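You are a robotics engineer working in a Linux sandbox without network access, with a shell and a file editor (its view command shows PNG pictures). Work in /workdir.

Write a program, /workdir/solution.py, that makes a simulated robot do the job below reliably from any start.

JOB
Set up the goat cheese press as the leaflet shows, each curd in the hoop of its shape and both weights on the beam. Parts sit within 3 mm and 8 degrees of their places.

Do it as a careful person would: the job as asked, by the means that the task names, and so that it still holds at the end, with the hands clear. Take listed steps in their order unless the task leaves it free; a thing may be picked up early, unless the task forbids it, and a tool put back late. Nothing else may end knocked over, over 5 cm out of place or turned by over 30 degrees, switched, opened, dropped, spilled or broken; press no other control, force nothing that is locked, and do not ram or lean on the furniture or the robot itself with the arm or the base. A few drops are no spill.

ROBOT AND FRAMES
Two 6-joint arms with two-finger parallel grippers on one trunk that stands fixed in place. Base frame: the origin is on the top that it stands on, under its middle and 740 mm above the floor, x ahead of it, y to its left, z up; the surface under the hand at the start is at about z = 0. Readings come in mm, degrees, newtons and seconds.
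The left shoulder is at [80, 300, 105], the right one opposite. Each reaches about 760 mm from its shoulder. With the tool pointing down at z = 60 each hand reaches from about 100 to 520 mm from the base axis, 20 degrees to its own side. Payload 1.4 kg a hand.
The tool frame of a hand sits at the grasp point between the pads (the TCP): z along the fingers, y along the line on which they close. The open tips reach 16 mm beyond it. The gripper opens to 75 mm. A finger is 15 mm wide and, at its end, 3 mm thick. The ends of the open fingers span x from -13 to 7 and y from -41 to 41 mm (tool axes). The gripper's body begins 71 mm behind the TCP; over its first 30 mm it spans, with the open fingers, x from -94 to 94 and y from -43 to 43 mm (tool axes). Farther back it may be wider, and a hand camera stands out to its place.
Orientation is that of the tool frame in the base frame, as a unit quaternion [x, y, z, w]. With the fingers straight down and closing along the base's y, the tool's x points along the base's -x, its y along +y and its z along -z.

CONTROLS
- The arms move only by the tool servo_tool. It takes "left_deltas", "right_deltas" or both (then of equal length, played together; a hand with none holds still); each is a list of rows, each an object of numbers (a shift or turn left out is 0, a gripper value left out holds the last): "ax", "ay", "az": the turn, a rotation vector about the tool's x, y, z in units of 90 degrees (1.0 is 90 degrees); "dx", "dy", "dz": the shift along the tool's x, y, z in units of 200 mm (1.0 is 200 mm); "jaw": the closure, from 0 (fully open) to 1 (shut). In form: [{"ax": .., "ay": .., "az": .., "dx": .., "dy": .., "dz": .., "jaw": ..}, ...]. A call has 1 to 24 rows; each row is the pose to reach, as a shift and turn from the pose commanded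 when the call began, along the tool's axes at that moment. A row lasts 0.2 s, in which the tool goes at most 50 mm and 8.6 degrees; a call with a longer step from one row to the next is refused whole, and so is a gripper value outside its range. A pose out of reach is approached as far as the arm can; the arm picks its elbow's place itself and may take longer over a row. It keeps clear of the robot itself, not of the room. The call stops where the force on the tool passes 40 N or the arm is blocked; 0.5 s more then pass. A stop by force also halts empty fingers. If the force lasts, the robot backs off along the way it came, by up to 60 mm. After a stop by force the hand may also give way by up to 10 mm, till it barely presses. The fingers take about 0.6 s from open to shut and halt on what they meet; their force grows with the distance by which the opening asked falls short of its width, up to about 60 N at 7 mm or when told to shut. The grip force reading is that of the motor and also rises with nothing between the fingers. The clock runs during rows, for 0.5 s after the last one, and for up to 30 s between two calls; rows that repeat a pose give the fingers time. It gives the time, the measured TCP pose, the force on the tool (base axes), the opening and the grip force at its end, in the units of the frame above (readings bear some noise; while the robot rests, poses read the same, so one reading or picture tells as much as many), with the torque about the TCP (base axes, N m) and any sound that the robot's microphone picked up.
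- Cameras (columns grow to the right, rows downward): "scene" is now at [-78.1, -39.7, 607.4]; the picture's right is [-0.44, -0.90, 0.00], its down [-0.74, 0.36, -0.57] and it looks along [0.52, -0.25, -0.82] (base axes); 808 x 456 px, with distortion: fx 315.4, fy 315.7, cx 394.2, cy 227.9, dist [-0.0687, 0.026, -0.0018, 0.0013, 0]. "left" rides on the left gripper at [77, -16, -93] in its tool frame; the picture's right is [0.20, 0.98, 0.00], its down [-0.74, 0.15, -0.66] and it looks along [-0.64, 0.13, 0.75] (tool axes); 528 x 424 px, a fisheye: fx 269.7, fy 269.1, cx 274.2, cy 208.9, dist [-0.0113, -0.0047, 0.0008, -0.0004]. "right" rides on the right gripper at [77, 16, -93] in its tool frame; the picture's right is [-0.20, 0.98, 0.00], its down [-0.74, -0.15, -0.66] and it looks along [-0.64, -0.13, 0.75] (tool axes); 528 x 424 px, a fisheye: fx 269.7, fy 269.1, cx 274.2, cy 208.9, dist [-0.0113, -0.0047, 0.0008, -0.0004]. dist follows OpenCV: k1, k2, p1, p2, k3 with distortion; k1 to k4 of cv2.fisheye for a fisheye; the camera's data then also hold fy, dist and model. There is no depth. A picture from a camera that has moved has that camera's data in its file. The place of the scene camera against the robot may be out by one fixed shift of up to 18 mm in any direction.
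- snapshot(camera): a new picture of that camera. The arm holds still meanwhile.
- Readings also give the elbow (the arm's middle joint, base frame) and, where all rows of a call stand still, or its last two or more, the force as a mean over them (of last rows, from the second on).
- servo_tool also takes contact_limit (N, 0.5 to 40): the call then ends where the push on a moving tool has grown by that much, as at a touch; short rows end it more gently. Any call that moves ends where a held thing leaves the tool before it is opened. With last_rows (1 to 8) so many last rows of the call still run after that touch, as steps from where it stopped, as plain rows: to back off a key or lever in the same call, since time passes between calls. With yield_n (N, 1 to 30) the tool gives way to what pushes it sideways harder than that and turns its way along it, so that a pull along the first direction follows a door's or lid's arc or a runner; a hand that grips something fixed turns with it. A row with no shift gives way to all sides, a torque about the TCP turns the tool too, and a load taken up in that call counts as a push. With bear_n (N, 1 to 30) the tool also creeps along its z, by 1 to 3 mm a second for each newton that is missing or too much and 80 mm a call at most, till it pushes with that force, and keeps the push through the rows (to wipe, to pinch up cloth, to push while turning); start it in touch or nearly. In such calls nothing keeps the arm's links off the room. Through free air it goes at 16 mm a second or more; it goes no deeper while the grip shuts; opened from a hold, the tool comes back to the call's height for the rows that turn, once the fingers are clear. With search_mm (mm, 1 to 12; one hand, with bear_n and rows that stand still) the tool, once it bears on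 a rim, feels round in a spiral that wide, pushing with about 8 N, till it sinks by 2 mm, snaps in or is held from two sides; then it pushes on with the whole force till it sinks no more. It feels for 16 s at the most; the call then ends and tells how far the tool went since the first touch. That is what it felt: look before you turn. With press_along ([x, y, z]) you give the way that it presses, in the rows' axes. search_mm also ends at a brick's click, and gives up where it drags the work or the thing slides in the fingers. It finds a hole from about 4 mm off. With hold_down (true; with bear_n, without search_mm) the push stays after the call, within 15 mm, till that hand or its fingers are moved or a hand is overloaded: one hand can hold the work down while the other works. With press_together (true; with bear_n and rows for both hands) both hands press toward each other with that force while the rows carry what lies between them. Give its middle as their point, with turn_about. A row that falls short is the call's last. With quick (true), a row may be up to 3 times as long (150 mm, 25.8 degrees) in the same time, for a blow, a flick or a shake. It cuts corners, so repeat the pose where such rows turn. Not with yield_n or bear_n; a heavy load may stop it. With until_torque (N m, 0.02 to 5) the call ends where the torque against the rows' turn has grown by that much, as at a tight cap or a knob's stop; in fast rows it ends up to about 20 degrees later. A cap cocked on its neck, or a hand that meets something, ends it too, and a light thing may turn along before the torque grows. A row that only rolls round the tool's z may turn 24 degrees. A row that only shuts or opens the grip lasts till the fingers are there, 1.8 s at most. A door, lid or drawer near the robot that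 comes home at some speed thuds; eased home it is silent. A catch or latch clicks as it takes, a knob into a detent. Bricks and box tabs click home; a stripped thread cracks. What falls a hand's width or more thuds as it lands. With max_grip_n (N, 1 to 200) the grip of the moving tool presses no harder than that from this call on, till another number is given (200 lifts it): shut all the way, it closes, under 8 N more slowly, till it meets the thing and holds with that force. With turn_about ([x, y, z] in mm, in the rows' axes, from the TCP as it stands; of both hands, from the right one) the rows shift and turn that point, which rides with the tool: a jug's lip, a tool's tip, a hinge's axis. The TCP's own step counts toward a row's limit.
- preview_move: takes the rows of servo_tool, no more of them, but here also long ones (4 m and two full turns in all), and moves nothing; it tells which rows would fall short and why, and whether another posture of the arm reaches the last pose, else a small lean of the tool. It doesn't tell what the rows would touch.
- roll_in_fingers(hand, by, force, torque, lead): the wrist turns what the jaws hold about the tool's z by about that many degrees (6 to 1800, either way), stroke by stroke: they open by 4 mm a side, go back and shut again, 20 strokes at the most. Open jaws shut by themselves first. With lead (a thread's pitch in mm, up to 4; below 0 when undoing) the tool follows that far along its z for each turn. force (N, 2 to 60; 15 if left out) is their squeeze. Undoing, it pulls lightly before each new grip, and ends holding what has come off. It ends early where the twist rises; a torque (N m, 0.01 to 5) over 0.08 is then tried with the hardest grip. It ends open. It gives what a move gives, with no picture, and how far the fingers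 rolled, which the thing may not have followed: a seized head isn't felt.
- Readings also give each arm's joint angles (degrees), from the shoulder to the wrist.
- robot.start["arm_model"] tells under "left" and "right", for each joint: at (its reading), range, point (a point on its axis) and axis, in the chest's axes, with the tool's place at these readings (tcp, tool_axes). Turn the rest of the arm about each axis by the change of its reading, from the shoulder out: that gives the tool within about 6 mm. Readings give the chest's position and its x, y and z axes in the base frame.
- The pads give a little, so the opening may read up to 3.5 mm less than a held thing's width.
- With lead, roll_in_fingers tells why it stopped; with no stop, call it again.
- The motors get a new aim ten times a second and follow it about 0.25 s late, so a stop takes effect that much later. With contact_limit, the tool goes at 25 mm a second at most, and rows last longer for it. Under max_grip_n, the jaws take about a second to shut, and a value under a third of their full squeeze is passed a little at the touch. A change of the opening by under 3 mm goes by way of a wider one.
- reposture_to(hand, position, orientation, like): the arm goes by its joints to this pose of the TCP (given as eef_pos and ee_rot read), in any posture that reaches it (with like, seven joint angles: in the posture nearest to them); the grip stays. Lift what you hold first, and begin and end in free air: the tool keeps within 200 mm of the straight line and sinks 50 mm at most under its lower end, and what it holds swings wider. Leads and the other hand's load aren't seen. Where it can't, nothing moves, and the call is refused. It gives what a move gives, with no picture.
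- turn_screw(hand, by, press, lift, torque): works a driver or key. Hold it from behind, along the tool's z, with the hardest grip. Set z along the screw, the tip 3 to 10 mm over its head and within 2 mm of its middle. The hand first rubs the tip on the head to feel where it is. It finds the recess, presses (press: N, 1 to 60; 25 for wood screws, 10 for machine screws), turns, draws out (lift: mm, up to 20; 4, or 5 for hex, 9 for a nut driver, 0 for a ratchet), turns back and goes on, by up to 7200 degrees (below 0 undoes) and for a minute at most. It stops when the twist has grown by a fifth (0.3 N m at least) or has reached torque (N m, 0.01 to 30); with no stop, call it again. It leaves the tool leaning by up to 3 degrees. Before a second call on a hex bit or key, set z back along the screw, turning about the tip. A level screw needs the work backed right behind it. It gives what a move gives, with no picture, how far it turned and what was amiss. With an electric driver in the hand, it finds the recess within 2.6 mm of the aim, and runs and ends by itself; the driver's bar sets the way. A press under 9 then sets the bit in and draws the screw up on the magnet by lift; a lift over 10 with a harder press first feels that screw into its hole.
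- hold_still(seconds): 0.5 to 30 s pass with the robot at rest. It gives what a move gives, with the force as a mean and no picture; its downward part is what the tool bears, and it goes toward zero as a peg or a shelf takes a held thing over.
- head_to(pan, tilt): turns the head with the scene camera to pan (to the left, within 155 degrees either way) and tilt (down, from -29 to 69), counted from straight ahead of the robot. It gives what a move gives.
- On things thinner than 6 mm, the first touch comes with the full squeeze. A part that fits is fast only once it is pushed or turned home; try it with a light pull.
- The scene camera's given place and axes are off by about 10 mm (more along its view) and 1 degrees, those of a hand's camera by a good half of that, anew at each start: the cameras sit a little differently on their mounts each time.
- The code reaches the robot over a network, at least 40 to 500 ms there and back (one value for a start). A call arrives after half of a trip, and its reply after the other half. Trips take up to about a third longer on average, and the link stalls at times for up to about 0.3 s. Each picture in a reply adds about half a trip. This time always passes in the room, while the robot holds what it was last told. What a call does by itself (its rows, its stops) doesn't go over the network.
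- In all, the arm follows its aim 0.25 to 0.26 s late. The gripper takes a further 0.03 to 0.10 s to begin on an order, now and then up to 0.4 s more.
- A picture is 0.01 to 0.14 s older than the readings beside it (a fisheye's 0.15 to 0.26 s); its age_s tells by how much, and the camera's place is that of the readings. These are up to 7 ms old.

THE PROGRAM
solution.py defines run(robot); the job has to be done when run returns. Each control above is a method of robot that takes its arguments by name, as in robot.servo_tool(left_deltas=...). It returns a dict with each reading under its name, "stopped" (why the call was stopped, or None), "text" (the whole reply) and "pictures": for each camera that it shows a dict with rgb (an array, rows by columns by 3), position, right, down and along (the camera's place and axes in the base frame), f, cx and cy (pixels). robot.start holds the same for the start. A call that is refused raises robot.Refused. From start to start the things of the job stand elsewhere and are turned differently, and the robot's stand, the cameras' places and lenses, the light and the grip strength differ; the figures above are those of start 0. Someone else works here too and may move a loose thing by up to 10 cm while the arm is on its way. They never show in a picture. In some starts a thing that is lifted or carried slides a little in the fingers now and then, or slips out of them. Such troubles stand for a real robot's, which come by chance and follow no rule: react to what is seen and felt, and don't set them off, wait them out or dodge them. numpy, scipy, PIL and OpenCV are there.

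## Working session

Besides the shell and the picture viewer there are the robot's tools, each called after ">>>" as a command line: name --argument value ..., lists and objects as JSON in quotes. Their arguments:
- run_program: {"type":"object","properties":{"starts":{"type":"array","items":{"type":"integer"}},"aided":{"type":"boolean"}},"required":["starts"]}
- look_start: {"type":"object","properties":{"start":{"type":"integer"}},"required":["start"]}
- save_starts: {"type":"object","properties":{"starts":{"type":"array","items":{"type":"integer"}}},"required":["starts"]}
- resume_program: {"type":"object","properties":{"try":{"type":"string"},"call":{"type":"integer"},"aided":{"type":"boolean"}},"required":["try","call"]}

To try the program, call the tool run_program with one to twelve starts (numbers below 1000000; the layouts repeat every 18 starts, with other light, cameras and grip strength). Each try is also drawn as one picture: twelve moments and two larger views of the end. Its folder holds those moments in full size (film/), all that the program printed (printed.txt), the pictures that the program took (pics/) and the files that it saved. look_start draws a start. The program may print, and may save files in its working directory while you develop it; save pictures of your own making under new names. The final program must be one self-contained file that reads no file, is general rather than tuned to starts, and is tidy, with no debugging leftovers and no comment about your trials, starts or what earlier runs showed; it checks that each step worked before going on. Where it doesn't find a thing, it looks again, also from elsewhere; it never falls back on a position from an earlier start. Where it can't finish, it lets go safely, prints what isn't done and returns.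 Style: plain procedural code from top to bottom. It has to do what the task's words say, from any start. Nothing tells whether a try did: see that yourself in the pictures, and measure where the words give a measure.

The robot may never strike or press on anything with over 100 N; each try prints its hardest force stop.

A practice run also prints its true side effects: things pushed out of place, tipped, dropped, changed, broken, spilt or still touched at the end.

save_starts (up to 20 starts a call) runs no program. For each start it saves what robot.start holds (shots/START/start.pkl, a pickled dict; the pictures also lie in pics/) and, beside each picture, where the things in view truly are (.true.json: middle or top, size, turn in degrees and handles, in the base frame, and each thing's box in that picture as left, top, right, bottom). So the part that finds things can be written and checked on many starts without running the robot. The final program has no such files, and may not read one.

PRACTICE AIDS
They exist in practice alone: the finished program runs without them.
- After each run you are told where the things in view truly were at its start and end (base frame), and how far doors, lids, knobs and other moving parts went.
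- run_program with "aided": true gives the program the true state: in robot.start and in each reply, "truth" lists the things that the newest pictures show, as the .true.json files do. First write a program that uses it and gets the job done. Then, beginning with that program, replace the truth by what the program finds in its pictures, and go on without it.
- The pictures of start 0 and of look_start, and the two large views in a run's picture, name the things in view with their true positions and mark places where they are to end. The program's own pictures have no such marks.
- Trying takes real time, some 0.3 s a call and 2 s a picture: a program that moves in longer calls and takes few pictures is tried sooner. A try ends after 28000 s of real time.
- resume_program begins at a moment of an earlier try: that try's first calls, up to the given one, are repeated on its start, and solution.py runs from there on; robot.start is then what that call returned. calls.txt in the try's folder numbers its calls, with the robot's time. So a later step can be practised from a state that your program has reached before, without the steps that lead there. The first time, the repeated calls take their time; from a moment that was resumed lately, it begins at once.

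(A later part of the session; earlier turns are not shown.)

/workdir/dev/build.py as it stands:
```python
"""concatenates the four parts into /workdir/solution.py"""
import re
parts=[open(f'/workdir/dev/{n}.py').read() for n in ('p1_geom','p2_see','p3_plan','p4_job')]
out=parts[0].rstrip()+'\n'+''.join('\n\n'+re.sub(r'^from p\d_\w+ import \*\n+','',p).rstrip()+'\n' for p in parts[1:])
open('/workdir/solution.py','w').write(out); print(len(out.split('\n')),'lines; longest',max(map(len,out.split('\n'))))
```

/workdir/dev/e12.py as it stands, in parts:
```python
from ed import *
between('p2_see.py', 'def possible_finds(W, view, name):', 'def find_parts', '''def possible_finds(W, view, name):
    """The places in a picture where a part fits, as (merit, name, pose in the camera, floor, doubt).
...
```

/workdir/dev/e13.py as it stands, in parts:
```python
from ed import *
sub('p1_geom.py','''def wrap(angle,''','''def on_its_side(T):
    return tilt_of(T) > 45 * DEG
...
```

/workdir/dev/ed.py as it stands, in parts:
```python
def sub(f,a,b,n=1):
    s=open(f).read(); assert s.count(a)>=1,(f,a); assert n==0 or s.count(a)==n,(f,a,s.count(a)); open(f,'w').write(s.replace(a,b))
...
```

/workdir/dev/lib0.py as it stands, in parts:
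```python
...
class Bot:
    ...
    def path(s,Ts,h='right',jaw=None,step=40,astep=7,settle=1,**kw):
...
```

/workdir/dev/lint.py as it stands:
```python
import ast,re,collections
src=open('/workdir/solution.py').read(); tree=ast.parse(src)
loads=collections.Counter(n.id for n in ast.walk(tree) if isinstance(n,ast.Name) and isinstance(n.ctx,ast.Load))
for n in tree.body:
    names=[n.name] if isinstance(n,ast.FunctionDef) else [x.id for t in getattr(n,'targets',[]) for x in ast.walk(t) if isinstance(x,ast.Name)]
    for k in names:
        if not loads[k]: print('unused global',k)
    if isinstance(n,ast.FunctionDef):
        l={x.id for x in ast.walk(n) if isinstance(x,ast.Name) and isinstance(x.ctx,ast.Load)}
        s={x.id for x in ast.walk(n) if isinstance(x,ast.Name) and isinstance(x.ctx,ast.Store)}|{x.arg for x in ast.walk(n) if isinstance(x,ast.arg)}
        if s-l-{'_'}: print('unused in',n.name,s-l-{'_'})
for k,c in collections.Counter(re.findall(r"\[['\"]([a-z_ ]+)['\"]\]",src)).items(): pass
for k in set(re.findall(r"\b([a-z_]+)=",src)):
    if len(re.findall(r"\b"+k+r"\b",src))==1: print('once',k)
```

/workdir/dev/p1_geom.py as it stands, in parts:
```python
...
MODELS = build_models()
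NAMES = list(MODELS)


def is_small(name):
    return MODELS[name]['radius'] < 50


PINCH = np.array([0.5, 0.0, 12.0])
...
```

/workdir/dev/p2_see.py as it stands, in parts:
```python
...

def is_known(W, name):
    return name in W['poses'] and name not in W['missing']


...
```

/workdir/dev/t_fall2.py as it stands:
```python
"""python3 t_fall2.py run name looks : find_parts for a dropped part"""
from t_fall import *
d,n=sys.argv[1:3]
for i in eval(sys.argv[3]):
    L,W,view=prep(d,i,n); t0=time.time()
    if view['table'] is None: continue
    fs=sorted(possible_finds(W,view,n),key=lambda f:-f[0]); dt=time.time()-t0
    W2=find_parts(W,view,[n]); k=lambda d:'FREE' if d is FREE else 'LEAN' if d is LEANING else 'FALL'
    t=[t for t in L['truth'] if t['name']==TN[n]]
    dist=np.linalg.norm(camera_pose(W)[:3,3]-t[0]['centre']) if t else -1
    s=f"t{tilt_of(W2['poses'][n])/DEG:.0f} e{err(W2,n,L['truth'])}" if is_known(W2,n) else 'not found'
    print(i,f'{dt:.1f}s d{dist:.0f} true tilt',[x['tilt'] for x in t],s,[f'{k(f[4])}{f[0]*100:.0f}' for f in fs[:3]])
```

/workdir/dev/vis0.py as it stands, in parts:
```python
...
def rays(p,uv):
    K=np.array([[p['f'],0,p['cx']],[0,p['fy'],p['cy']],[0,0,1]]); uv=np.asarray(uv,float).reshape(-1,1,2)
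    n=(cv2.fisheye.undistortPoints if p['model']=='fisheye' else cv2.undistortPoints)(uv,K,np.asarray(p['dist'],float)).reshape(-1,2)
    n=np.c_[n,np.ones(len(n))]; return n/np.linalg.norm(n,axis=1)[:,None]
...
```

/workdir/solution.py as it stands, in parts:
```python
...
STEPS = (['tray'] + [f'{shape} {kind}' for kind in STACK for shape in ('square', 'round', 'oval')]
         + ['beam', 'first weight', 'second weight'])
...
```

```bash
cd /workdir/dev; export OMP_NUM_THREADS=1; python3 build.py; python3 lint.py | grep -v once; cp ../solution.py ../old3/solution_031.py; mkdir -p ../old3/src031; cp p?_*.py ../old3/src031/; diff ../old3/solution_024.py ../solution.py | grep "^>" | cut -c3- | head -190
```

```text
2005 lines; longest 120
unused global run
def on_its_side(T):
    return tilt_of(T) > 45 * DEG


    model['skin'].append(np.vstack([np.c_[points, np.full(len(points), z)] for z in (foot, top)]))
    model['solids'].append(dict(
        planes=np.vstack([planes(offset - 0.5), [0, 0, -1, foot + 0.3], [0, 0, 1, 0.3 - top]]), skin=model['skin'][-1],
        hole=None if hole is None else planes(hole + 0.5), colour=colour or model['colour']))

def is_small(name):
    return MODELS[name]['radius'] < 50


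def model_edges(model, eye, up):
    sides = [np.where(f > 0, shade(faces @ up[:, None]) * colour, np.nan) for f, faces in zip(facing, (below, above))]
            rest = np.r_[0, 0, 1 if f[i] > 0 else -1, [np.nan] * 3, shade(normals[i] @ up[:2]) * np.array(colour)]
    points, tangents, first, second = model_edges(model, inverse(seen_as)[:3, 3], T[2, :3])
FREE, LEANING, FALLEN = spread([60, 60, 0.2], [0.1, 0.1, 30]), spread([60, 60, 4], [7, 7, 30]), spread(5, 8)
def likeness_map(W, view, colour, height, cells=CELLS):
    """How much each cell of a level plane at this height looks like a face of this colour."""
    X = carry(inverse(camera_pose(W)), np.dstack([cells, np.full(cells.shape[:2], height)]))
def outline_scores(W, view, name, poses, centre):
    """How well the outlines of a part at some poses round a point cover what has its colour.

    Gives the scores and the poses, each shifted over the table to where it does that best."""
    model, eye, cell, half, slack = MODELS[name], camera_pose(W)[:3, 3], 1.5, 36, 14
    ticks = np.arange(-half - slack, half + slack + 1) * cell
    cells = centre[:2] + np.stack(np.meshgrid(ticks, ticks), -1)
    gain = likeness_map(W, view, 0.8 * np.array(model['colour']), centre[2], cells) - 0.3
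    masks = np.zeros((len(poses), 2 * half + 1, 2 * half + 1), np.float32)
    for solid in model['solids']:
        rays = carry(poses, solid['skin']) - eye
        on_plane = (eye + rays * (centre[2] - eye[2]) / rays[..., 2:] - centre)[..., :2]
        for mask, points in zip(masks, np.int32((on_plane / cell + half) * 16)):
            cv2.fillConvexPoly(mask, cv2.convexHull(points), 1, shift=4)
            if solid['hole'] is not None:
                mask -= np.minimum(*[cv2.fillConvexPoly(0 * mask, end, 1, shift=4) for end in np.split(points, 2)])
    scores = np.array([cv2.matchTemplate(gain, mask, cv2.TM_CCORR).ravel() for mask in masks])
    rows, columns = np.array(np.divmod(scores.argmax(1), 2 * slack + 1)) - slack
    return scores.max(1), pose(np.eye(3), np.c_[columns, rows, 0 * rows] * cell) @ poses


def fallen_candidates(W, view, name, floor):
    """Poses at which a small part may lean on something or lie on its side, with its lowest point on a floor."""
    model = MODELS[name]
    likeness = likeness_map(W, view, 0.8 * np.array(model['colour']), floor + 20)
    blobs = cv2.GaussianBlur(likeness, (0, 0), 5) - cv2.GaussianBlur(likeness, (0, 0), 14)
    peaks = (blobs > 0.1) & (blobs == cv2.dilate(blobs, np.ones((17, 17))))
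    centres = np.c_[CELLS[peaks], np.full(peaks.sum(), floor + 20)]
    free = np.abs(floor_under(W, name, centres[:, :2]) - floor) < 3
    free &= ~cast(bodies(W), centres, camera_pose(W)[:3, 3])[0]
    distances = np.linalg.norm(centres[:, :2] - W['poses'][name][:2, 3], axis=1)
    tilts = [16, 32, 48, 64, 90] + [115] * name.endswith('follower')
    angles = np.meshgrid(np.arange(0, 360, 20), tilts, np.arange(0, max(model['symmetry'] / DEG, 1), 22.5))
    turns = Rotation.from_euler('ZXZ', np.reshape(angles, (3, -1)).T, degrees=True).as_matrix()
    skins = carry(pose(turns, np.zeros(3)), model['skin'])
    middles, found = (skins.min(1) + skins.max(1)) / 2, []
    for centre in centres[free][np.argsort((distances - 400 * blobs[peaks])[free])[:2]]:
        poses = pose(turns, np.c_[centre[:2] - middles[:, :2], floor - skins[..., 2].min(1)])
        scores, poses = outline_scores(W, view, name, poses, centre)
        for _ in range(8):
            found.append(poses[scores.argmax()])
            scores[poses[:, :3, 2] @ found[-1][:3, 2] > np.cos(14 * DEG)] = -np.inf
    return found


def possible_finds(W, view, name):
    """The places in a picture where a part fits, as (merit, name, pose in the camera, floor, doubt).

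    A part that has been dropped may lean or lie any way, but it is more likely to stand, and near where it fell."""
    radius, finds = MODELS[name]['radius'], []
    least_support, least_share = (0.9, 0.4) if name == 'leaflet' else (SURE_FIT, 0.55)
    near = (max(3, radius / 12), 3, np.clip(300 / radius, 1.5, 8) * DEG)
    guesses = [(candidates, FREE, near, 0)]
    if name in W['dropped']:
        guesses.append((candidates, LEANING, near, 0.04))
    if name in W['dropped'] and is_small(name):
        guesses.append((fallen_candidates, FALLEN, None, 0.06))
    for poses_of, doubt, window, handicap in guesses:
        if any(find[0] > 0.97 - handicap for find in finds):
            break
        for floor in floors_for(W, name):
            for T in poses_of(W, view, name, floor):
                match = match_part(with_part(W, name, T, doubt), view, name, window)
                shown = convincing(match) and match['share'] > (0.7 if doubt is FALLEN else least_share)
                if shown and match['support'] > least_support:
                    strayed = np.linalg.norm((T - W['poses'][name])[:2, 3]) / 4000 if name in W['dropped'] else 0
                    finds.append((match['support'] - handicap - strayed, name, match['seen_as'], floor, doubt))
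    return finds


    finds = [find for name in names if view['table'] is not None for find in possible_finds(W, view, name)]
    for _, name, seen_as, floor, doubt in sorted(finds, key=lambda find: -find[0]):
            match = match_part(with_part(W, name, T, doubt), view, name, None if doubt is FALLEN else (1, 1, DEG))
def grasps_of(name, flattest=50):
        [(*hold, tilt) for hold in holds_of(name) for tilt in range(-20, flattest + 1, 5)]).T
def choose_grasp(W, name, goals, clear, flattest=50):
    tools, widths, drawbacks = grasps_of(name, flattest)
        looser = shaken(W, SLOTS[name], FALLEN if name in W['dropped'] else spread([6, 6, 0], [0, 0, 8]))
    for name in sorted(matched - W['seated'] - W['dropped']):
    """Free places within easy reach where a part can be put down to be taken up anew.

    One that lay on its side is turned only so far that it settles on its foot."""
    lean = pose(turn(unit(np.cross(W['origin'][2, :3], UP)) * 32 * DEG * on_its_side(W['origin'])), np.zeros(3))
    lean = raised(lean, -min(carry(lean, MODELS[name]['skin'])[:, 2].min(), 0))
    goals = np.array([upright(*spot, yaw) @ lean for spot in spots for yaw in np.arange(12) * 30 * DEG] + [W['origin']])
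    free = gaps.reshape(len(goals), -1).min(1)[:-1] > 8
    return goals[np.r_[free, tilt_of(W['origin']) < 5 * DEG or not free.any()]]
def grasp_for(W, name):
    """The grasp and its width by which a part gets to its seat, or else to a better place, or None."""
    W['origin'] = W['poses'][name]
    return (choose_grasp(W, name, seat_goals(W, name), GRIPS[kind_of(name)][4])
            or choose_grasp(W, name, resting_goals(W, name), 0, 85 if on_its_side(W['origin']) else 50))


    gap, seen = GRIPS[kind_of(name)][2], False
        chosen = grasp_for(W, name)
        if chosen is None and on_its_side(W['origin']) and kind_of(name) in ('hoop', 'curd', 'weight'):
            # These stand as well on their other end.
            upended = W['origin'] @ pose(turn([0, np.pi, 0]), UP * MODELS[name]['height'])
            W.update(with_part(W, name, upended, FALLEN / 3))
            chosen = grasp_for(W, name)
        planned = W['origin']
        if tilt_of(goal) > 5 * DEG:
            lose(W)
        else:
            release(W, GRIPS[kind_of(name)][2], goal[2, 3], FREE * [0.04, 0.04, 1, 1, 1, 0.2])
def find_anew(W, name):
    """How a dropped part lies is hard to tell from afar, so it is sought once more from close by."""
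    T, W['missing'] = W['poses'][name], W['missing'] | {name}
    if not look_down_on(W, name):
        W.update(with_part(W, name, T, FALLEN))


    if is_known(W, name) and name in W['dropped'] and is_small(name):
        find_anew(W, name)
```

```bash
cd /workdir/dev; export OMP_NUM_THREADS=1; python3 - <<'EOF'
from ed import *
sub('p2_see.py',"        on_plane = (eye + rays * (centre[2] - eye[2]) / rays[..., 2:] - centre)[..., :2]\n",
"        on_plane = (eye + rays * (centre[2] - eye[2]) / np.minimum(rays[..., 2:], -1) - centre)[..., :2]\n")
sub('p1_geom.py',"""def is_small(name):
    return MODELS[name]['radius'] < 50

""","",1)
sub('p2_see.py',"def is_known(W, name):","""def is_small(name):
    return MODELS[name]['radius'] < 50


def is_known(W, name):""")
EOF
sed -n '/^MODELS = /,+8p' p1_geom.py | cut -c1-80; python3 - <<'EOF'
import re
s=open('p1_geom.py').read(); s=re.sub(r"NAMES = list\(MODELS\)\n+PINCH","NAMES = list(MODELS)\n\nPINCH",s); open('p1_geom.py','w').write(s)
EOF
python3 t_fall2.py 028_start162 "oval curd" "(85,87,95,98)"; python3 t_fall2.py 030_start177 "square curd" "range(80,92)" | cut -c1-120; python3 build.py; python3 lint.py | grep -v once; cp ../solution.py ../old3/solution_031.py; cp p?_*.py ../old3/src031/; python3 -c "import sys; sys.path.insert(0,'..'); import solution; print(solution.STEPS[:3])"
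```

```text
MODELS = build_models()
NAMES = list(MODELS)



PINCH = np.array([0.5, 0.0, 12.0])
# The finger on the tool's +y side, with y counted from its pad: two convex piec
FINGER_PIECES = [
    np.array([(7, 0, 16.5), (7, 3, 16), (-5, 0, 16), (-5, 3, 15), (7, 7.5, -11),
85 4.1s d244 true tilt [25] t26 e[-34.  -8.   0.  -8.] ['FALL86', 'FALL86']
87 3.7s d476 true tilt [25] t26 e[-33. -14.  -2.  -6.] ['FALL87', 'FALL87', 'FALL86']
95 4.4s d179 true tilt [25] t25 e[-33.  -8.   0.  -8.] ['FALL83', 'FALL82']
98 4.6s d182 true tilt [25] not found []
80 3.1s d130 true tilt [0] not found []
81 0.9s d128 true tilt [0] not found []
82 0.7s d130 true tilt [72] not found []
83 0.9s d180 true tilt [90] t78 e[-9. -1. -6. -7.] ['FALL93', 'FALL87', 'FALL85']
84 0.9s d165 true tilt [90] t90 e[-5.  2.  0. -0.] ['FALL94', 'FALL93', 'FALL90']
85 0.9s d168 true tilt [90] t91 e[-5.  2.  1. -3.] ['FALL93', 'FALL93', 'FALL90']
86 0.9s d130 true tilt [90] t90 e[-5.  2.  0. -5.] ['FALL93', 'FALL87', 'FALL86']
87 0.6s d127 true tilt [90] not found []
88 0.9s d129 true tilt [178] not found []
89 1.0s d129 true tilt [177] not found []
90 1.0s d129 true tilt [177] not found []
91 1.0s d128 true tilt [177] not found []
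2004 lines; longest 120
unused global run
['tray', 'square plate', 'round plate']
```

>>> run_program --starts '[182,183,184,185,186,187,188,189,190,191,192,193]' --aided false

```text
start 182: the program ran to its end; ended at 1103 s after 593 calls; force stops 0; side effects: none; picture: runs/031_start182/film.png
truly, at the start (base frame, mm): cheese press base middle [317.0, -296.0, 76.0], turned -90.0 degrees; whey tray middle [455.0, -119.0, 8.0], turned -93.0 degrees; round drain plate middle [159.0, -110.0, 8.0], turned -97.0 degrees; round cheese hoop middle [199.0, -617.0, 25.0], turned -51.0 degrees; round follower middle [265.0, 51.0, 20.0], turned -90.0 degrees; oval drain plate middle [187.0, -435.0, 8.0], turned -78.0 degrees; oval cheese hoop middle [176.0, 62.0, 25.0], turned -108.0 degrees; oval curd middle [497.0, -751.0, 23.0], turned -111.0 degrees; oval follower middle [325.0, -608.0, 20.0], turned -82.0 degrees; square drain plate middle [337.0, -60.0, 8.0], turned -91.0 degrees; square cheese hoop middle [330.0, -511.0, 25.0], turned -76.0 degrees; square follower middle [369.0, 117.0, 20.0], turned -88.0 degrees; press beam middle [443.0, -437.0, 20.0], turned -84.0 degrees; iron weight middle [467.0, 111.0, 16.0], turned -104.0 degrees; iron weight middle [560.0, -409.0, 16.0], turned -114.0 degrees; curd board middle [414.0, -734.0, 4.0], turned -102.0 degrees
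truly, at the end (base frame, mm): cheese press base middle [301.0, -270.0, 76.0], turned -91.0 degrees; whey tray middle [300.0, -271.0, 29.0], turned -91.0 degrees; round drain plate middle [301.0, -193.0, 33.0], turned 158.0 degrees; round cheese hoop middle [301.0, -192.0, 58.0], turned -18.0 degrees; round follower middle [301.0, -193.0, 91.0], turned -139.0 degrees; oval drain plate middle [299.0, -271.0, 33.0], turned 90.0 degrees; oval cheese hoop middle [299.0, -271.0, 58.0], turned -90.0 degrees; oval follower middle [298.0, -271.0, 91.0], turned -89.0 degrees; square drain plate middle [298.0, -349.0, 33.0], turned 179.0 degrees; square cheese hoop middle [299.0, -349.0, 58.0], turned 89.0 degrees; square follower middle [299.0, -349.0, 91.0], turned 179.0 degrees; press beam middle [302.0, -271.0, 131.0], turned 89.0 degrees; iron weight middle [301.0, -316.0, 142.0], turned -141.0 degrees; iron weight middle [301.0, -226.0, 142.0], turned -86.0 degrees; cheese press leaflet middle [660.0, -120.0, 133.0], turned -82.0 degrees
square plate: not right in its seat
square plate: not right in its seat
square hoop: not right in its seat

start 183: the program ran to its end; ended at 1263 s after 607 calls; force stops 0; side effects: none; picture: runs/031_start183/film.png
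truly, at the start (base frame, mm): cheese press base middle [308.0, -272.0, 76.0], turned -92.0 degrees; whey tray middle [456.0, -132.0, 8.0], turned -97.0 degrees; round drain plate middle [177.0, -150.0, 8.0], turned -58.0 degrees; round cheese hoop middle [183.0, -558.0, 25.0], turned -97.0 degrees; round curd middle [305.0, -734.0, 23.0], turned -75.0 degrees; round follower middle [346.0, 34.0, 20.0], turned -103.0 degrees; oval drain plate middle [163.0, -464.0, 8.0], turned -79.0 degrees; oval cheese hoop middle [231.0, 56.0, 25.0], turned -127.0 degrees; oval curd middle [389.0, -722.0, 23.0], turned -91.0 degrees; oval follower middle [256.0, -590.0, 20.0], turned -103.0 degrees; square drain plate middle [347.0, -53.0, 8.0], turned -82.0 degrees; square cheese hoop middle [341.0, -501.0, 25.0], turned -70.0 degrees; square curd middle [221.0, -745.0, 23.0], turned -78.0 degrees; square follower middle [355.0, 154.0, 20.0], turned -106.0 degrees; press beam middle [453.0, -485.0, 20.0], turned -81.0 degrees; iron weight middle [441.0, 96.0, 16.0], turned -72.0 degrees
truly, at the end (base frame, mm): cheese press base middle [308.0, -272.0, 76.0], turned -92.0 degrees; whey tray middle [307.0, -272.0, 29.0], turned -92.0 degrees; round drain plate middle [310.0, -194.0, 33.0], turned -144.0 degrees; round cheese hoop middle [310.0, -195.0, 58.0], turned -65.0 degrees; round follower middle [311.0, -194.0, 91.0], turned -135.0 degrees; oval drain plate middle [307.0, -272.0, 33.0], turned 86.0 degrees; oval cheese hoop middle [306.0, -272.0, 58.0], turned -93.0 degrees; oval follower middle [307.0, -273.0, 91.0], turned -92.0 degrees; square drain plate middle [304.0, -350.0, 33.0], turned 178.0 degrees; square cheese hoop middle [303.0, -351.0, 58.0], turned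 -2.0 degrees; square follower middle [303.0, -351.0, 91.0], turned 179.0 degrees; press beam middle [308.0, -272.0, 131.0], turned -92.0 degrees; iron weight middle [306.0, -318.0, 142.0], turned -122.0 degrees; iron weight middle [310.0, -227.0, 142.0], turned -68.0 degrees; cheese press leaflet middle [648.0, -122.0, 133.0], turned -93.0 degrees
beam: slipped out of the fingers

start 184: the program ran to its end; ended at 1009 s after 548 calls; force stops 0; side effects: none; picture: runs/031_start184/film.png
truly, at the start (base frame, mm): cheese press base middle [280.0, -291.0, 76.0], turned -84.0 degrees; whey tray middle [465.0, -113.0, 8.0], turned -88.0 degrees; round drain plate middle [237.0, -60.0, 8.0], turned -85.0 degrees; round cheese hoop middle [193.0, -632.0, 25.0], turned -66.0 degrees; round follower middle [348.0, 51.0, 20.0], turned -58.0 degrees; oval drain plate middle [257.0, -508.0, 8.0], turned -98.0 degrees; oval cheese hoop middle [152.0, -48.0, 25.0], turned -108.0 degrees; oval curd middle [521.0, -719.0, 23.0], turned -94.0 degrees; oval follower middle [331.0, -612.0, 20.0], turned -98.0 degrees; square drain plate middle [355.0, -56.0, 8.0], turned -79.0 degrees; square cheese hoop middle [340.0, -516.0, 25.0], turned -61.0 degrees; square curd middle [351.0, -733.0, 23.0], turned -81.0 degrees; square follower middle [360.0, 131.0, 20.0], turned -80.0 degrees; press beam middle [431.0, -456.0, 20.0], turned -94.0 degrees; iron weight middle [458.0, 93.0, 16.0], turned -77.0 degrees; iron weight middle [541.0, -432.0, 16.0], turned -81.0 degrees
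truly, at the end (base frame, mm): cheese press base middle [280.0, -291.0, 76.0], turned -84.0 degrees; whey tray middle [279.0, -291.0, 29.0], turned -84.0 degrees; round drain plate middle [270.0, -214.0, 33.0], turned -176.0 degrees; round cheese hoop middle [271.0, -214.0, 58.0], turned -26.0 degrees; round follower middle [270.0, -214.0, 91.0], turned -89.0 degrees; oval drain plate middle [279.0, -292.0, 33.0], turned -83.0 degrees; oval cheese hoop middle [279.0, -292.0, 58.0], turned 98.0 degrees; oval follower middle [279.0, -293.0, 91.0], turned -82.0 degrees; square drain plate middle [287.0, -369.0, 33.0], turned -173.0 degrees; square cheese hoop middle [288.0, -369.0, 58.0], turned 7.0 degrees; square follower middle [288.0, -369.0, 91.0], turned -173.0 degrees; press beam middle [280.0, -291.0, 131.0], turned -83.0 degrees; iron weight middle [285.0, -336.0, 142.0], turned -131.0 degrees; iron weight middle [275.0, -246.0, 142.0], turned -54.0 degrees; cheese press leaflet middle [660.0, -77.0, 133.0], turned -87.0 degrees
tray: no longer where it was seen
square hoop: not right in its seat

start 185: the program ran to its end; ended at 922 s after 505 calls; force stops 0; side effects: none; picture: runs/031_start185/film.png
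truly, at the start (base frame, mm): cheese press base middle [235.0, -276.0, 76.0], turned -77.0 degrees; whey tray middle [430.0, -152.0, 8.0], turned -95.0 degrees; round drain plate middle [212.0, -60.0, 8.0], turned -86.0 degrees; round cheese hoop middle [196.0, -599.0, 25.0], turned -81.0 degrees; round curd middle [207.0, -708.0, 23.0], turned -76.0 degrees; round follower middle [236.0, 32.0, 20.0], turned -69.0 degrees; oval drain plate middle [120.0, -527.0, 8.0], turned -83.0 degrees; oval cheese hoop middle [122.0, 6.0, 25.0], turned -73.0 degrees; oval curd middle [291.0, -697.0, 23.0], turned -92.0 degrees; oval follower middle [313.0, -597.0, 20.0], turned -77.0 degrees; square drain plate middle [300.0, -55.0, 8.0], turned -99.0 degrees; square cheese hoop middle [237.0, -513.0, 25.0], turned -73.0 degrees; square curd middle [123.0, -718.0, 23.0], turned -79.0 degrees; square follower middle [305.0, 133.0, 20.0], turned -114.0 degrees; press beam middle [407.0, -467.0, 20.0], turned -88.0 degrees; iron weight middle [423.0, 82.0, 16.0], turned -120.0 degrees
truly, at the end (base frame, mm): cheese press base middle [190.0, -315.0, 76.0], turned -75.0 degrees; whey tray middle [190.0, -315.0, 29.0], turned -74.0 degrees; round drain plate middle [169.0, -240.0, 33.0], turned -178.0 degrees; round cheese hoop middle [169.0, -240.0, 58.0], turned -37.0 degrees; round follower middle [169.0, -240.0, 91.0], turned -134.0 degrees; oval drain plate middle [190.0, -315.0, 33.0], turned -75.0 degrees; oval cheese hoop middle [190.0, -315.0, 58.0], turned 105.0 degrees; oval follower middle [189.0, -316.0, 91.0], turned -74.0 degrees; square cheese hoop middle [211.0, -390.0, 58.0], turned -165.0 degrees; square follower middle [210.0, -391.0, 91.0], turned 105.0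 degrees; press beam middle [191.0, -315.0, 131.0], turned -74.0 degrees; iron weight middle [178.0, -271.0, 142.0], turned 175.0 degrees; iron weight middle [202.0, -358.0, 142.0], turned -73.0 degrees; cheese press leaflet middle [638.0, -65.0, 133.0], turned -91.0 degrees

start 186: the program ran to its end; ended at 897 s after 536 calls; force stops 0; side effects: none; picture: runs/031_start186/film.png
truly, at the start (base frame, mm): cheese press base middle [266.0, -283.0, 76.0], turned -86.0 degrees; whey tray middle [451.0, -84.0, 8.0], turned -87.0 degrees; round drain plate middle [186.0, -48.0, 8.0], turned -77.0 degrees; round cheese hoop middle [150.0, -607.0, 25.0], turned -106.0 degrees; round curd middle [379.0, -727.0, 23.0], turned -88.0 degrees; round follower middle [348.0, 35.0, 20.0], turned -83.0 degrees; oval drain plate middle [224.0, -505.0, 8.0], turned -95.0 degrees; oval cheese hoop middle [263.0, 51.0, 25.0], turned -128.0 degrees; oval curd middle [463.0, -735.0, 23.0], turned -104.0 degrees; oval follower middle [346.0, -617.0, 20.0], turned -79.0 degrees; square drain plate middle [343.0, -57.0, 8.0], turned -85.0 degrees; square cheese hoop middle [355.0, -488.0, 25.0], turned -85.0 degrees; square curd middle [294.0, -720.0, 23.0], turned -91.0 degrees; square follower middle [319.0, 147.0, 20.0], turned -63.0 degrees; press beam middle [440.0, -422.0, 20.0], turned -85.0 degrees; iron weight middle [434.0, 95.0, 16.0], turned -99.0 degrees
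truly, at the end (base frame, mm): cheese press base middle [266.0, -283.0, 76.0], turned -86.0 degrees; whey tray middle [266.0, -283.0, 29.0], turned -86.0 degrees; round drain plate middle [261.0, -206.0, 33.0], turned 180.0 degrees; round cheese hoop middle [261.0, -206.0, 58.0], turned -65.0 degrees; round follower middle [262.0, -205.0, 91.0], turned -98.0 degrees; oval drain plate middle [266.0, -285.0, 33.0], turned 94.0 degrees; oval cheese hoop middle [266.0, -285.0, 58.0], turned -85.0 degrees; oval follower middle [267.0, -284.0, 91.0], turned -85.0 degrees; square drain plate middle [271.0, -361.0, 33.0], turned -176.0 degrees; square cheese hoop middle [271.0, -362.0, 58.0], turned 3.0 degrees; square follower middle [271.0, -361.0, 91.0], turned -177.0 degrees; press beam middle [267.0, -284.0, 131.0], turned 94.0 degrees; iron weight middle [264.0, -239.0, 142.0], turned -127.0 degrees; iron weight middle [269.0, -329.0, 142.0], turned -84.0 degrees; cheese press leaflet middle [654.0, -10.0, 133.0], turned -92.0 degrees
beam: slipped out of the fingers

start 187: the program ran to its end; ended at 926 s after 551 calls; force stops 0; side effects: none; picture: runs/031_start187/film.png
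truly, at the start (base frame, mm): cheese press base middle [279.0, -285.0, 76.0], turned -101.0 degrees; whey tray middle [458.0, -166.0, 8.0], turned -92.0 degrees; round drain plate middle [218.0, -62.0, 8.0], turned -94.0 degrees; round cheese hoop middle [200.0, -628.0, 25.0], turned -87.0 degrees; round curd middle [428.0, -733.0, 23.0], turned -69.0 degrees; round follower middle [243.0, 58.0, 20.0], turned -90.0 degrees; oval drain plate middle [252.0, -512.0, 8.0], turned -80.0 degrees; oval cheese hoop middle [165.0, 41.0, 25.0], turned -101.0 degrees; oval curd middle [510.0, -711.0, 23.0], turned -85.0 degrees; oval follower middle [335.0, -608.0, 20.0], turned -97.0 degrees; square drain plate middle [356.0, -46.0, 8.0], turned -88.0 degrees; square cheese hoop middle [328.0, -511.0, 25.0], turned -86.0 degrees; square follower middle [306.0, 152.0, 20.0], turned -114.0 degrees; press beam middle [423.0, -477.0, 20.0], turned -90.0 degrees; iron weight middle [468.0, 59.0, 16.0], turned -76.0 degrees; iron weight middle [532.0, -455.0, 16.0], turned -122.0 degrees
truly, at the end (base frame, mm): cheese press base middle [279.0, -285.0, 76.0], turned -101.0 degrees; whey tray middle [279.0, -286.0, 29.0], turned -101.0 degrees; round drain plate middle [293.0, -209.0, 33.0], turned 158.0 degrees; round cheese hoop middle [292.0, -209.0, 58.0], turned -67.0 degrees; round follower middle [293.0, -209.0, 91.0], turned -113.0 degrees; oval drain plate middle [278.0, -286.0, 33.0], turned 80.0 degrees; oval cheese hoop middle [278.0, -287.0, 58.0], turned -100.0 degrees; oval follower middle [278.0, -287.0, 91.0], turned -100.0 degrees; square drain plate middle [265.0, -362.0, 33.0], turned 170.0 degrees; square cheese hoop middle [265.0, -362.0, 58.0], turned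 -10.0 degrees; square follower middle [266.0, -362.0, 91.0], turned 170.0 degrees; press beam middle [279.0, -285.0, 131.0], turned 79.0 degrees; iron weight middle [287.0, -242.0, 142.0], turned -90.0 degrees; iron weight middle [270.0, -330.0, 142.0], turned -121.0 degrees; cheese press leaflet middle [661.0, -36.0, 133.0], turned -93.0 degrees
round follower: slipped out of the fingers

start 188: the program ran to its end; ended at 997 s after 503 calls; force stops 0; side effects: none; picture: runs/031_start188/film.png
truly, at the start (base frame, mm): cheese press base middle [269.0, -282.0, 76.0], turned -100.0 degrees; whey tray middle [461.0, -130.0, 8.0], turned -99.0 degrees; round drain plate middle [176.0, -45.0, 8.0], turned -49.0 degrees; round cheese hoop middle [238.0, -599.0, 25.0], turned -91.0 degrees; round curd middle [329.0, -733.0, 23.0], turned -62.0 degrees; round follower middle [355.0, 47.0, 20.0], turned -74.0 degrees; oval drain plate middle [213.0, -508.0, 8.0], turned -110.0 degrees; oval cheese hoop middle [255.0, 61.0, 25.0], turned -85.0 degrees; oval curd middle [408.0, -703.0, 23.0], turned -78.0 degrees; oval follower middle [305.0, -597.0, 20.0], turned -93.0 degrees; square drain plate middle [342.0, -40.0, 8.0], turned -86.0 degrees; square cheese hoop middle [328.0, -502.0, 25.0], turned -87.0 degrees; square curd middle [250.0, -764.0, 23.0], turned -65.0 degrees; square follower middle [295.0, 181.0, 20.0], turned -57.0 degrees; press beam middle [442.0, -459.0, 20.0], turned -95.0 degrees; iron weight middle [521.0, 72.0, 16.0], turned -86.0 degrees
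truly, at the end (base frame, mm): cheese press base middle [269.0, -282.0, 76.0], turned -100.0 degrees; whey tray middle [268.0, -283.0, 29.0], turned -99.0 degrees; round drain plate middle [281.0, -205.0, 33.0], turned -173.0 degrees; round cheese hoop middle [281.0, -205.0, 58.0], turned -71.0 degrees; round follower middle [282.0, -206.0, 91.0], turned -97.0 degrees; oval drain plate middle [268.0, -284.0, 33.0], turned -98.0 degrees; oval cheese hoop middle [268.0, -284.0, 58.0], turned -99.0 degrees; oval follower middle [268.0, -283.0, 91.0], turned -99.0 degrees; square drain plate middle [256.0, -359.0, 33.0], turned 171.0 degrees; square cheese hoop middle [256.0, -359.0, 58.0], turned -9.0 degrees; square follower middle [257.0, -360.0, 91.0], turned -100.0 degrees; press beam middle [268.0, -283.0, 131.0], turned 80.0 degrees; iron weight middle [277.0, -238.0, 142.0], turned -105.0 degrees; iron weight middle [261.0, -327.0, 142.0], turned -88.0 degrees; cheese press leaflet middle [672.0, -43.0, 133.0], turned -88.0 degrees

start 189: the program ran to its end; ended at 986 s after 523 calls; force stops 0; side effects: none; picture: runs/031_start189/film.png
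truly, at the start (base frame, mm): cheese press base middle [301.0, -296.0, 76.0], turned -92.0 degrees; whey tray middle [453.0, -115.0, 8.0], turned -89.0 degrees; round drain plate middle [237.0, -85.0, 8.0], turned -74.0 degrees; round cheese hoop middle [195.0, -604.0, 25.0], turned -97.0 degrees; round curd middle [284.0, -734.0, 23.0], turned -93.0 degrees; round follower middle [351.0, 53.0, 20.0], turned -82.0 degrees; oval drain plate middle [157.0, -496.0, 8.0], turned -90.0 degrees; oval cheese hoop middle [183.0, 70.0, 25.0], turned -79.0 degrees; oval curd middle [367.0, -750.0, 23.0], turned -109.0 degrees; oval follower middle [353.0, -602.0, 20.0], turned -114.0 degrees; square drain plate middle [346.0, -44.0, 8.0], turned -78.0 degrees; square cheese hoop middle [274.0, -511.0, 25.0], turned -97.0 degrees; square curd middle [200.0, -719.0, 23.0], turned -96.0 degrees; square follower middle [375.0, 134.0, 20.0], turned -57.0 degrees; press beam middle [476.0, -418.0, 20.0], turned -93.0 degrees; iron weight middle [472.0, 90.0, 16.0], turned -65.0 degrees
truly, at the end (base frame, mm): cheese press base middle [301.0, -296.0, 76.0], turned -92.0 degrees; whey tray middle [302.0, -296.0, 29.0], turned -92.0 degrees; round drain plate middle [304.0, -218.0, 33.0], turned -176.0 degrees; round cheese hoop middle [304.0, -218.0, 58.0], turned -58.0 degrees; round follower middle [304.0, -218.0, 91.0], turned -117.0 degrees; oval drain plate middle [301.0, -297.0, 33.0], turned 88.0 degrees; oval cheese hoop middle [301.0, -298.0, 58.0], turned -93.0 degrees; oval follower middle [301.0, -297.0, 91.0], turned -92.0 degrees; square drain plate middle [299.0, -374.0, 33.0], turned 178.0 degrees; square cheese hoop middle [299.0, -374.0, 58.0], turned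 -3.0 degrees; square follower middle [299.0, -375.0, 91.0], turned -93.0 degrees; press beam middle [302.0, -297.0, 131.0], turned 88.0 degrees; iron weight middle [300.0, -342.0, 142.0], turned -121.0 degrees; iron weight middle [303.0, -252.0, 142.0], turned -70.0 degrees; cheese press leaflet middle [626.0, -125.0, 133.0], turned -88.0 degrees

start 190: the program ran to its end; ended at 1075 s after 560 calls; force stops 0; side effects: none; picture: runs/031_start190/film.png
truly, at the start (base frame, mm): cheese press base middle [255.0, -268.0, 76.0], turned -92.0 degrees; whey tray middle [481.0, -98.0, 8.0], turned -82.0 degrees; round drain plate middle [247.0, -52.0, 8.0], turned -87.0 degrees; round cheese hoop middle [246.0, -622.0, 25.0], turned -88.0 degrees; round curd middle [272.0, -720.0, 23.0], turned -85.0 degrees; round follower middle [354.0, 70.0, 20.0], turned -110.0 degrees; oval drain plate middle [232.0, -505.0, 8.0], turned -84.0 degrees; oval cheese hoop middle [149.0, -26.0, 25.0], turned -99.0 degrees; oval curd middle [357.0, -723.0, 23.0], turned -101.0 degrees; oval follower middle [344.0, -584.0, 20.0], turned -87.0 degrees; square drain plate middle [356.0, -51.0, 8.0], turned -108.0 degrees; square cheese hoop middle [330.0, -507.0, 25.0], turned -99.0 degrees; square curd middle [187.0, -717.0, 23.0], turned -88.0 degrees; square follower middle [383.0, 163.0, 20.0], turned -85.0 degrees; press beam middle [440.0, -427.0, 20.0], turned -87.0 degrees; iron weight middle [518.0, 87.0, 16.0], turned -119.0 degrees
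truly, at the end (base frame, mm): cheese press base middle [204.0, -248.0, 76.0], turned -94.0 degrees; whey tray middle [204.0, -248.0, 29.0], turned -94.0 degrees; round drain plate middle [209.0, -171.0, 33.0], turned 120.0 degrees; round cheese hoop middle [208.0, -170.0, 58.0], turned -62.0 degrees; round follower middle [208.0, -170.0, 91.0], turned -134.0 degrees; oval drain plate middle [203.0, -250.0, 33.0], turned 87.0 degrees; oval cheese hoop middle [203.0, -250.0, 58.0], turned -93.0 degrees; oval follower middle [203.0, -249.0, 91.0], turned -93.0 degrees; square drain plate middle [199.0, -326.0, 33.0], turned 176.0 degrees; square cheese hoop middle [199.0, -327.0, 58.0], turned -4.0 degrees; square follower middle [198.0, -327.0, 91.0], turned 175.0 degrees; press beam middle [203.0, -249.0, 131.0], turned 86.0 degrees; iron weight middle [206.0, -204.0, 142.0], turned -30.0 degrees; iron weight middle [201.0, -294.0, 142.0], turned -116.0 degrees; cheese press leaflet middle [683.0, -99.0, 133.0], turned -93.0 degrees
first weight: put down to be taken anew

start 191: the program ran to its end; ended at 886 s after 521 calls; force stops 0; side effects: none; picture: runs/031_start191/film.png
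truly, at the start (base frame, mm): cheese press base middle [282.0, -281.0, 76.0], turned -94.0 degrees; whey tray middle [464.0, -98.0, 8.0], turned -98.0 degrees; round drain plate middle [241.0, -56.0, 8.0], turned -97.0 degrees; round cheese hoop middle [336.0, -519.0, 25.0], turned -88.0 degrees; round curd middle [367.0, -730.0, 23.0], turned -70.0 degrees; round follower middle [343.0, 15.0, 20.0], turned -114.0 degrees; oval drain plate middle [153.0, -451.0, 8.0], turned -115.0 degrees; oval cheese hoop middle [269.0, 38.0, 25.0], turned -90.0 degrees; oval curd middle [450.0, -711.0, 23.0], turned -86.0 degrees; oval follower middle [290.0, -604.0, 20.0], turned -102.0 degrees; square drain plate middle [353.0, -66.0, 8.0], turned -88.0 degrees; square cheese hoop middle [239.0, -508.0, 25.0], turned -123.0 degrees; square curd middle [284.0, -748.0, 23.0], turned -73.0 degrees; square follower middle [343.0, 109.0, 20.0], turned -56.0 degrees; press beam middle [480.0, -461.0, 20.0], turned -90.0 degrees; iron weight middle [442.0, 121.0, 16.0], turned -80.0 degrees
truly, at the end (base frame, mm): cheese press base middle [282.0, -281.0, 76.0], turned -94.0 degrees; whey tray middle [282.0, -280.0, 29.0], turned -94.0 degrees; round drain plate middle [288.0, -203.0, 33.0], turned 155.0 degrees; round cheese hoop middle [288.0, -203.0, 58.0], turned -96.0 degrees; round follower middle [288.0, -203.0, 91.0], turned -128.0 degrees; oval drain plate middle [282.0, -282.0, 33.0], turned 86.0 degrees; oval cheese hoop middle [282.0, -282.0, 58.0], turned -95.0 degrees; oval follower middle [283.0, -282.0, 91.0], turned -94.0 degrees; square drain plate middle [276.0, -359.0, 33.0], turned 176.0 degrees; square cheese hoop middle [276.0, -359.0, 58.0], turned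 -4.0 degrees; square follower middle [277.0, -359.0, 91.0], turned -94.0 degrees; press beam middle [282.0, -281.0, 131.0], turned 86.0 degrees; iron weight middle [279.0, -326.0, 142.0], turned -130.0 degrees; iron weight middle [285.0, -236.0, 142.0], turned -52.0 degrees; cheese press leaflet middle [658.0, -62.0, 133.0], turned -94.0 degrees
oval follower: no longer where it was seen

start 192: the program ran to its end; ended at 856 s after 521 calls; force stops 0; side effects: none; picture: runs/031_start192/film.png
truly, at the start (base frame, mm): cheese press base middle [259.0, -285.0, 76.0], turned -94.0 degrees; whey tray middle [481.0, -99.0, 8.0], turned -89.0 degrees; round drain plate middle [153.0, -54.0, 8.0], turned -52.0 degrees; round cheese hoop middle [176.0, -612.0, 25.0], turned -73.0 degrees; round curd middle [280.0, -727.0, 23.0], turned -84.0 degrees; round follower middle [272.0, 28.0, 20.0], turned -94.0 degrees; oval drain plate middle [223.0, -516.0, 8.0], turned -91.0 degrees; oval cheese hoop middle [167.0, 49.0, 25.0], turned -91.0 degrees; oval curd middle [365.0, -729.0, 23.0], turned -100.0 degrees; oval follower middle [323.0, -609.0, 20.0], turned -92.0 degrees; square drain plate middle [345.0, -49.0, 8.0], turned -85.0 degrees; square cheese hoop middle [327.0, -517.0, 25.0], turned -95.0 degrees; square curd middle [195.0, -726.0, 23.0], turned -87.0 degrees; square follower middle [227.0, 152.0, 20.0], turned -84.0 degrees; press beam middle [445.0, -415.0, 20.0], turned -98.0 degrees; iron weight middle [461.0, 77.0, 16.0], turned -61.0 degrees
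truly, at the end (base frame, mm): cheese press base middle [259.0, -285.0, 76.0], turned -94.0 degrees; whey tray middle [258.0, -286.0, 29.0], turned -93.0 degrees; round drain plate middle [263.0, -208.0, 33.0], turned -173.0 degrees; round cheese hoop middle [263.0, -208.0, 58.0], turned -31.0 degrees; round curd middle [262.0, -208.0, 56.0], turned 59.0 degrees; round follower middle [264.0, -208.0, 91.0], turned -140.0 degrees; oval drain plate middle [259.0, -286.0, 33.0], turned 86.0 degrees; oval cheese hoop middle [258.0, -286.0, 58.0], turned -94.0 degrees; oval follower middle [258.0, -287.0, 91.0], turned -94.0 degrees; square drain plate middle [253.0, -363.0, 33.0], turned 177.0 degrees; square cheese hoop middle [254.0, -364.0, 58.0], turned -3.0 degrees; square follower middle [253.0, -364.0, 91.0], turned 177.0 degrees; press beam middle [258.0, -286.0, 131.0], turned 86.0 degrees; iron weight middle [261.0, -241.0, 142.0], turned -88.0 degrees; iron weight middle [255.0, -330.0, 142.0], turned -40.0 degrees; cheese press leaflet middle [677.0, -8.0, 133.0], turned -88.0 degrees

start 193: the program ran to its end; ended at 965 s after 510 calls; force stops 0; side effects: none; picture: runs/031_start193/film.png
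truly, at the start (base frame, mm): cheese press base middle [275.0, -288.0, 76.0], turned -83.0 degrees; whey tray middle [459.0, -128.0, 8.0], turned -86.0 degrees; round drain plate middle [228.0, -63.0, 8.0], turned -90.0 degrees; round cheese hoop middle [256.0, -614.0, 25.0], turned -95.0 degrees; round curd middle [371.0, -730.0, 23.0], turned -93.0 degrees; round follower middle [236.0, 21.0, 20.0], turned -50.0 degrees; oval drain plate middle [145.0, -410.0, 8.0], turned -88.0 degrees; oval cheese hoop middle [138.0, 13.0, 25.0], turned -84.0 degrees; oval curd middle [454.0, -744.0, 23.0], turned -109.0 degrees; oval follower middle [257.0, -530.0, 20.0], turned -86.0 degrees; square drain plate middle [353.0, -60.0, 8.0], turned -74.0 degrees; square cheese hoop middle [345.0, -494.0, 25.0], turned -88.0 degrees; square curd middle [287.0, -715.0, 23.0], turned -96.0 degrees; square follower middle [353.0, 123.0, 20.0], turned -113.0 degrees; press beam middle [463.0, -449.0, 20.0], turned -95.0 degrees; iron weight middle [478.0, 67.0, 16.0], turned -67.0 degrees
truly, at the end (base frame, mm): cheese press base middle [275.0, -288.0, 76.0], turned -83.0 degrees; whey tray middle [274.0, -288.0, 29.0], turned -83.0 degrees; round drain plate middle [265.0, -210.0, 33.0], turned -178.0 degrees; round cheese hoop middle [266.0, -210.0, 58.0], turned -63.0 degrees; round follower middle [266.0, -210.0, 91.0], turned -89.0 degrees; oval drain plate middle [275.0, -289.0, 33.0], turned 97.0 degrees; oval cheese hoop middle [274.0, -289.0, 58.0], turned 97.0 degrees; oval follower middle [275.0, -288.0, 91.0], turned -83.0 degrees; square drain plate middle [284.0, -365.0, 33.0], turned -173.0 degrees; square cheese hoop middle [284.0, -365.0, 58.0], turned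 8.0 degrees; square follower middle [285.0, -365.0, 91.0], turned -172.0 degrees; press beam middle [276.0, -287.0, 131.0], turned -83.0 degrees; iron weight middle [281.0, -332.0, 142.0], turned -120.0 degrees; iron weight middle [270.0, -243.0, 142.0], turned -65.0 degrees; cheese press leaflet middle [642.0, -40.0, 133.0], turned -94.0 degrees
```

```bash
cd /workdir; cmp solution.py old3/solution_031.py && echo "solution.py = solution_031"; sed -n '/^def \|^for /,$p' dev/meas20.py | head -30; head -8 dev/meas20.py | cut -c1-260; ls runs/031_start182
```

```text
solution.py = solution_031
for k,s in D.items():
    r=[np.array(x.split(),float) for x in s.split(';')]; b=r[0]; a=np.radians(b[2]); R=np.array([[np.cos(a),np.sin(a)],[-np.sin(a),np.cos(a)]])
    e=np.array([R@(p[:2]-b[:2])-[u,0] for p,u in zip(r[1:],U)]); A.append(e); d=np.hypot(*e.T)
    t=[abs((p[2]-b[2]+s/2)%s-s/2) if s else 0 for p,s in zip(r[1:],S)]
    print(k,'worst',N[d.argmax()],d.max().round(1),e[d.argmax()].round(1),'turn',max(t))
A=np.array(A); print({n:tuple(m.round(1).tolist()) for n,m in zip(N,A.mean(0))})
import numpy as np
# base, tray, round p/h/f, oval p/h/f, square p/h/f, beam, weights  (x y yaw)
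D={76:"280 -291 -84;281 -290 -83;272 -212;272 -213;271 -213;281 -290 -84;281 -291 96;280 -291 -83;290 -367 -173;290 -367 7;290 -367 -173;279 -292 -83;284 -335;274 -248",
77:"235 -276 -77;235 -277 -77;217 -200;218 -201;218 -201;235 -277 -77;234 -276 103;235 -277 -77;253 -353 -77;254 -353 103;254 -353 -168;235 -275 -77;244 -319;224 -230",
78:"266 -283 -86;266 -283 -86;261 -206;261 -206;262 -206;266 -285 93;266 -285 -87;266 -286 -87;272 -361 -176;272 -361 3;273 -360 -177;267 -284 94;270 -328;265 -240",
79:"279 -285 -101;279 -285 -100;293 -209;293 -209;292 -209;279 -286 79;279 -286 -101;278 -285 -102;265 -362 170;265 -362 -10;266 -363 170;280 -286 79;272 -329;288 -240",
80:"269 -282 -100;268 -283 -100;282 -206;282 -206;282 -206;268 -284 -100;269 -284 -100;269 -283 -100;256 -359 80;256 -359 -10;257 -359 -100;269 -282 81;263 -326;276 -238",
81:"301 -296 -92;302 -296 -92;303 -218;304 -218;304 -218;301 -298 88;301 -298 -92;302 -297 -92;299 -374 178;299 -374 -2;300 -374 -92;302 -295 -92;301 -341;302 -250",
calls.txt
film
film.png
pics
printed.txt
solution.py
```

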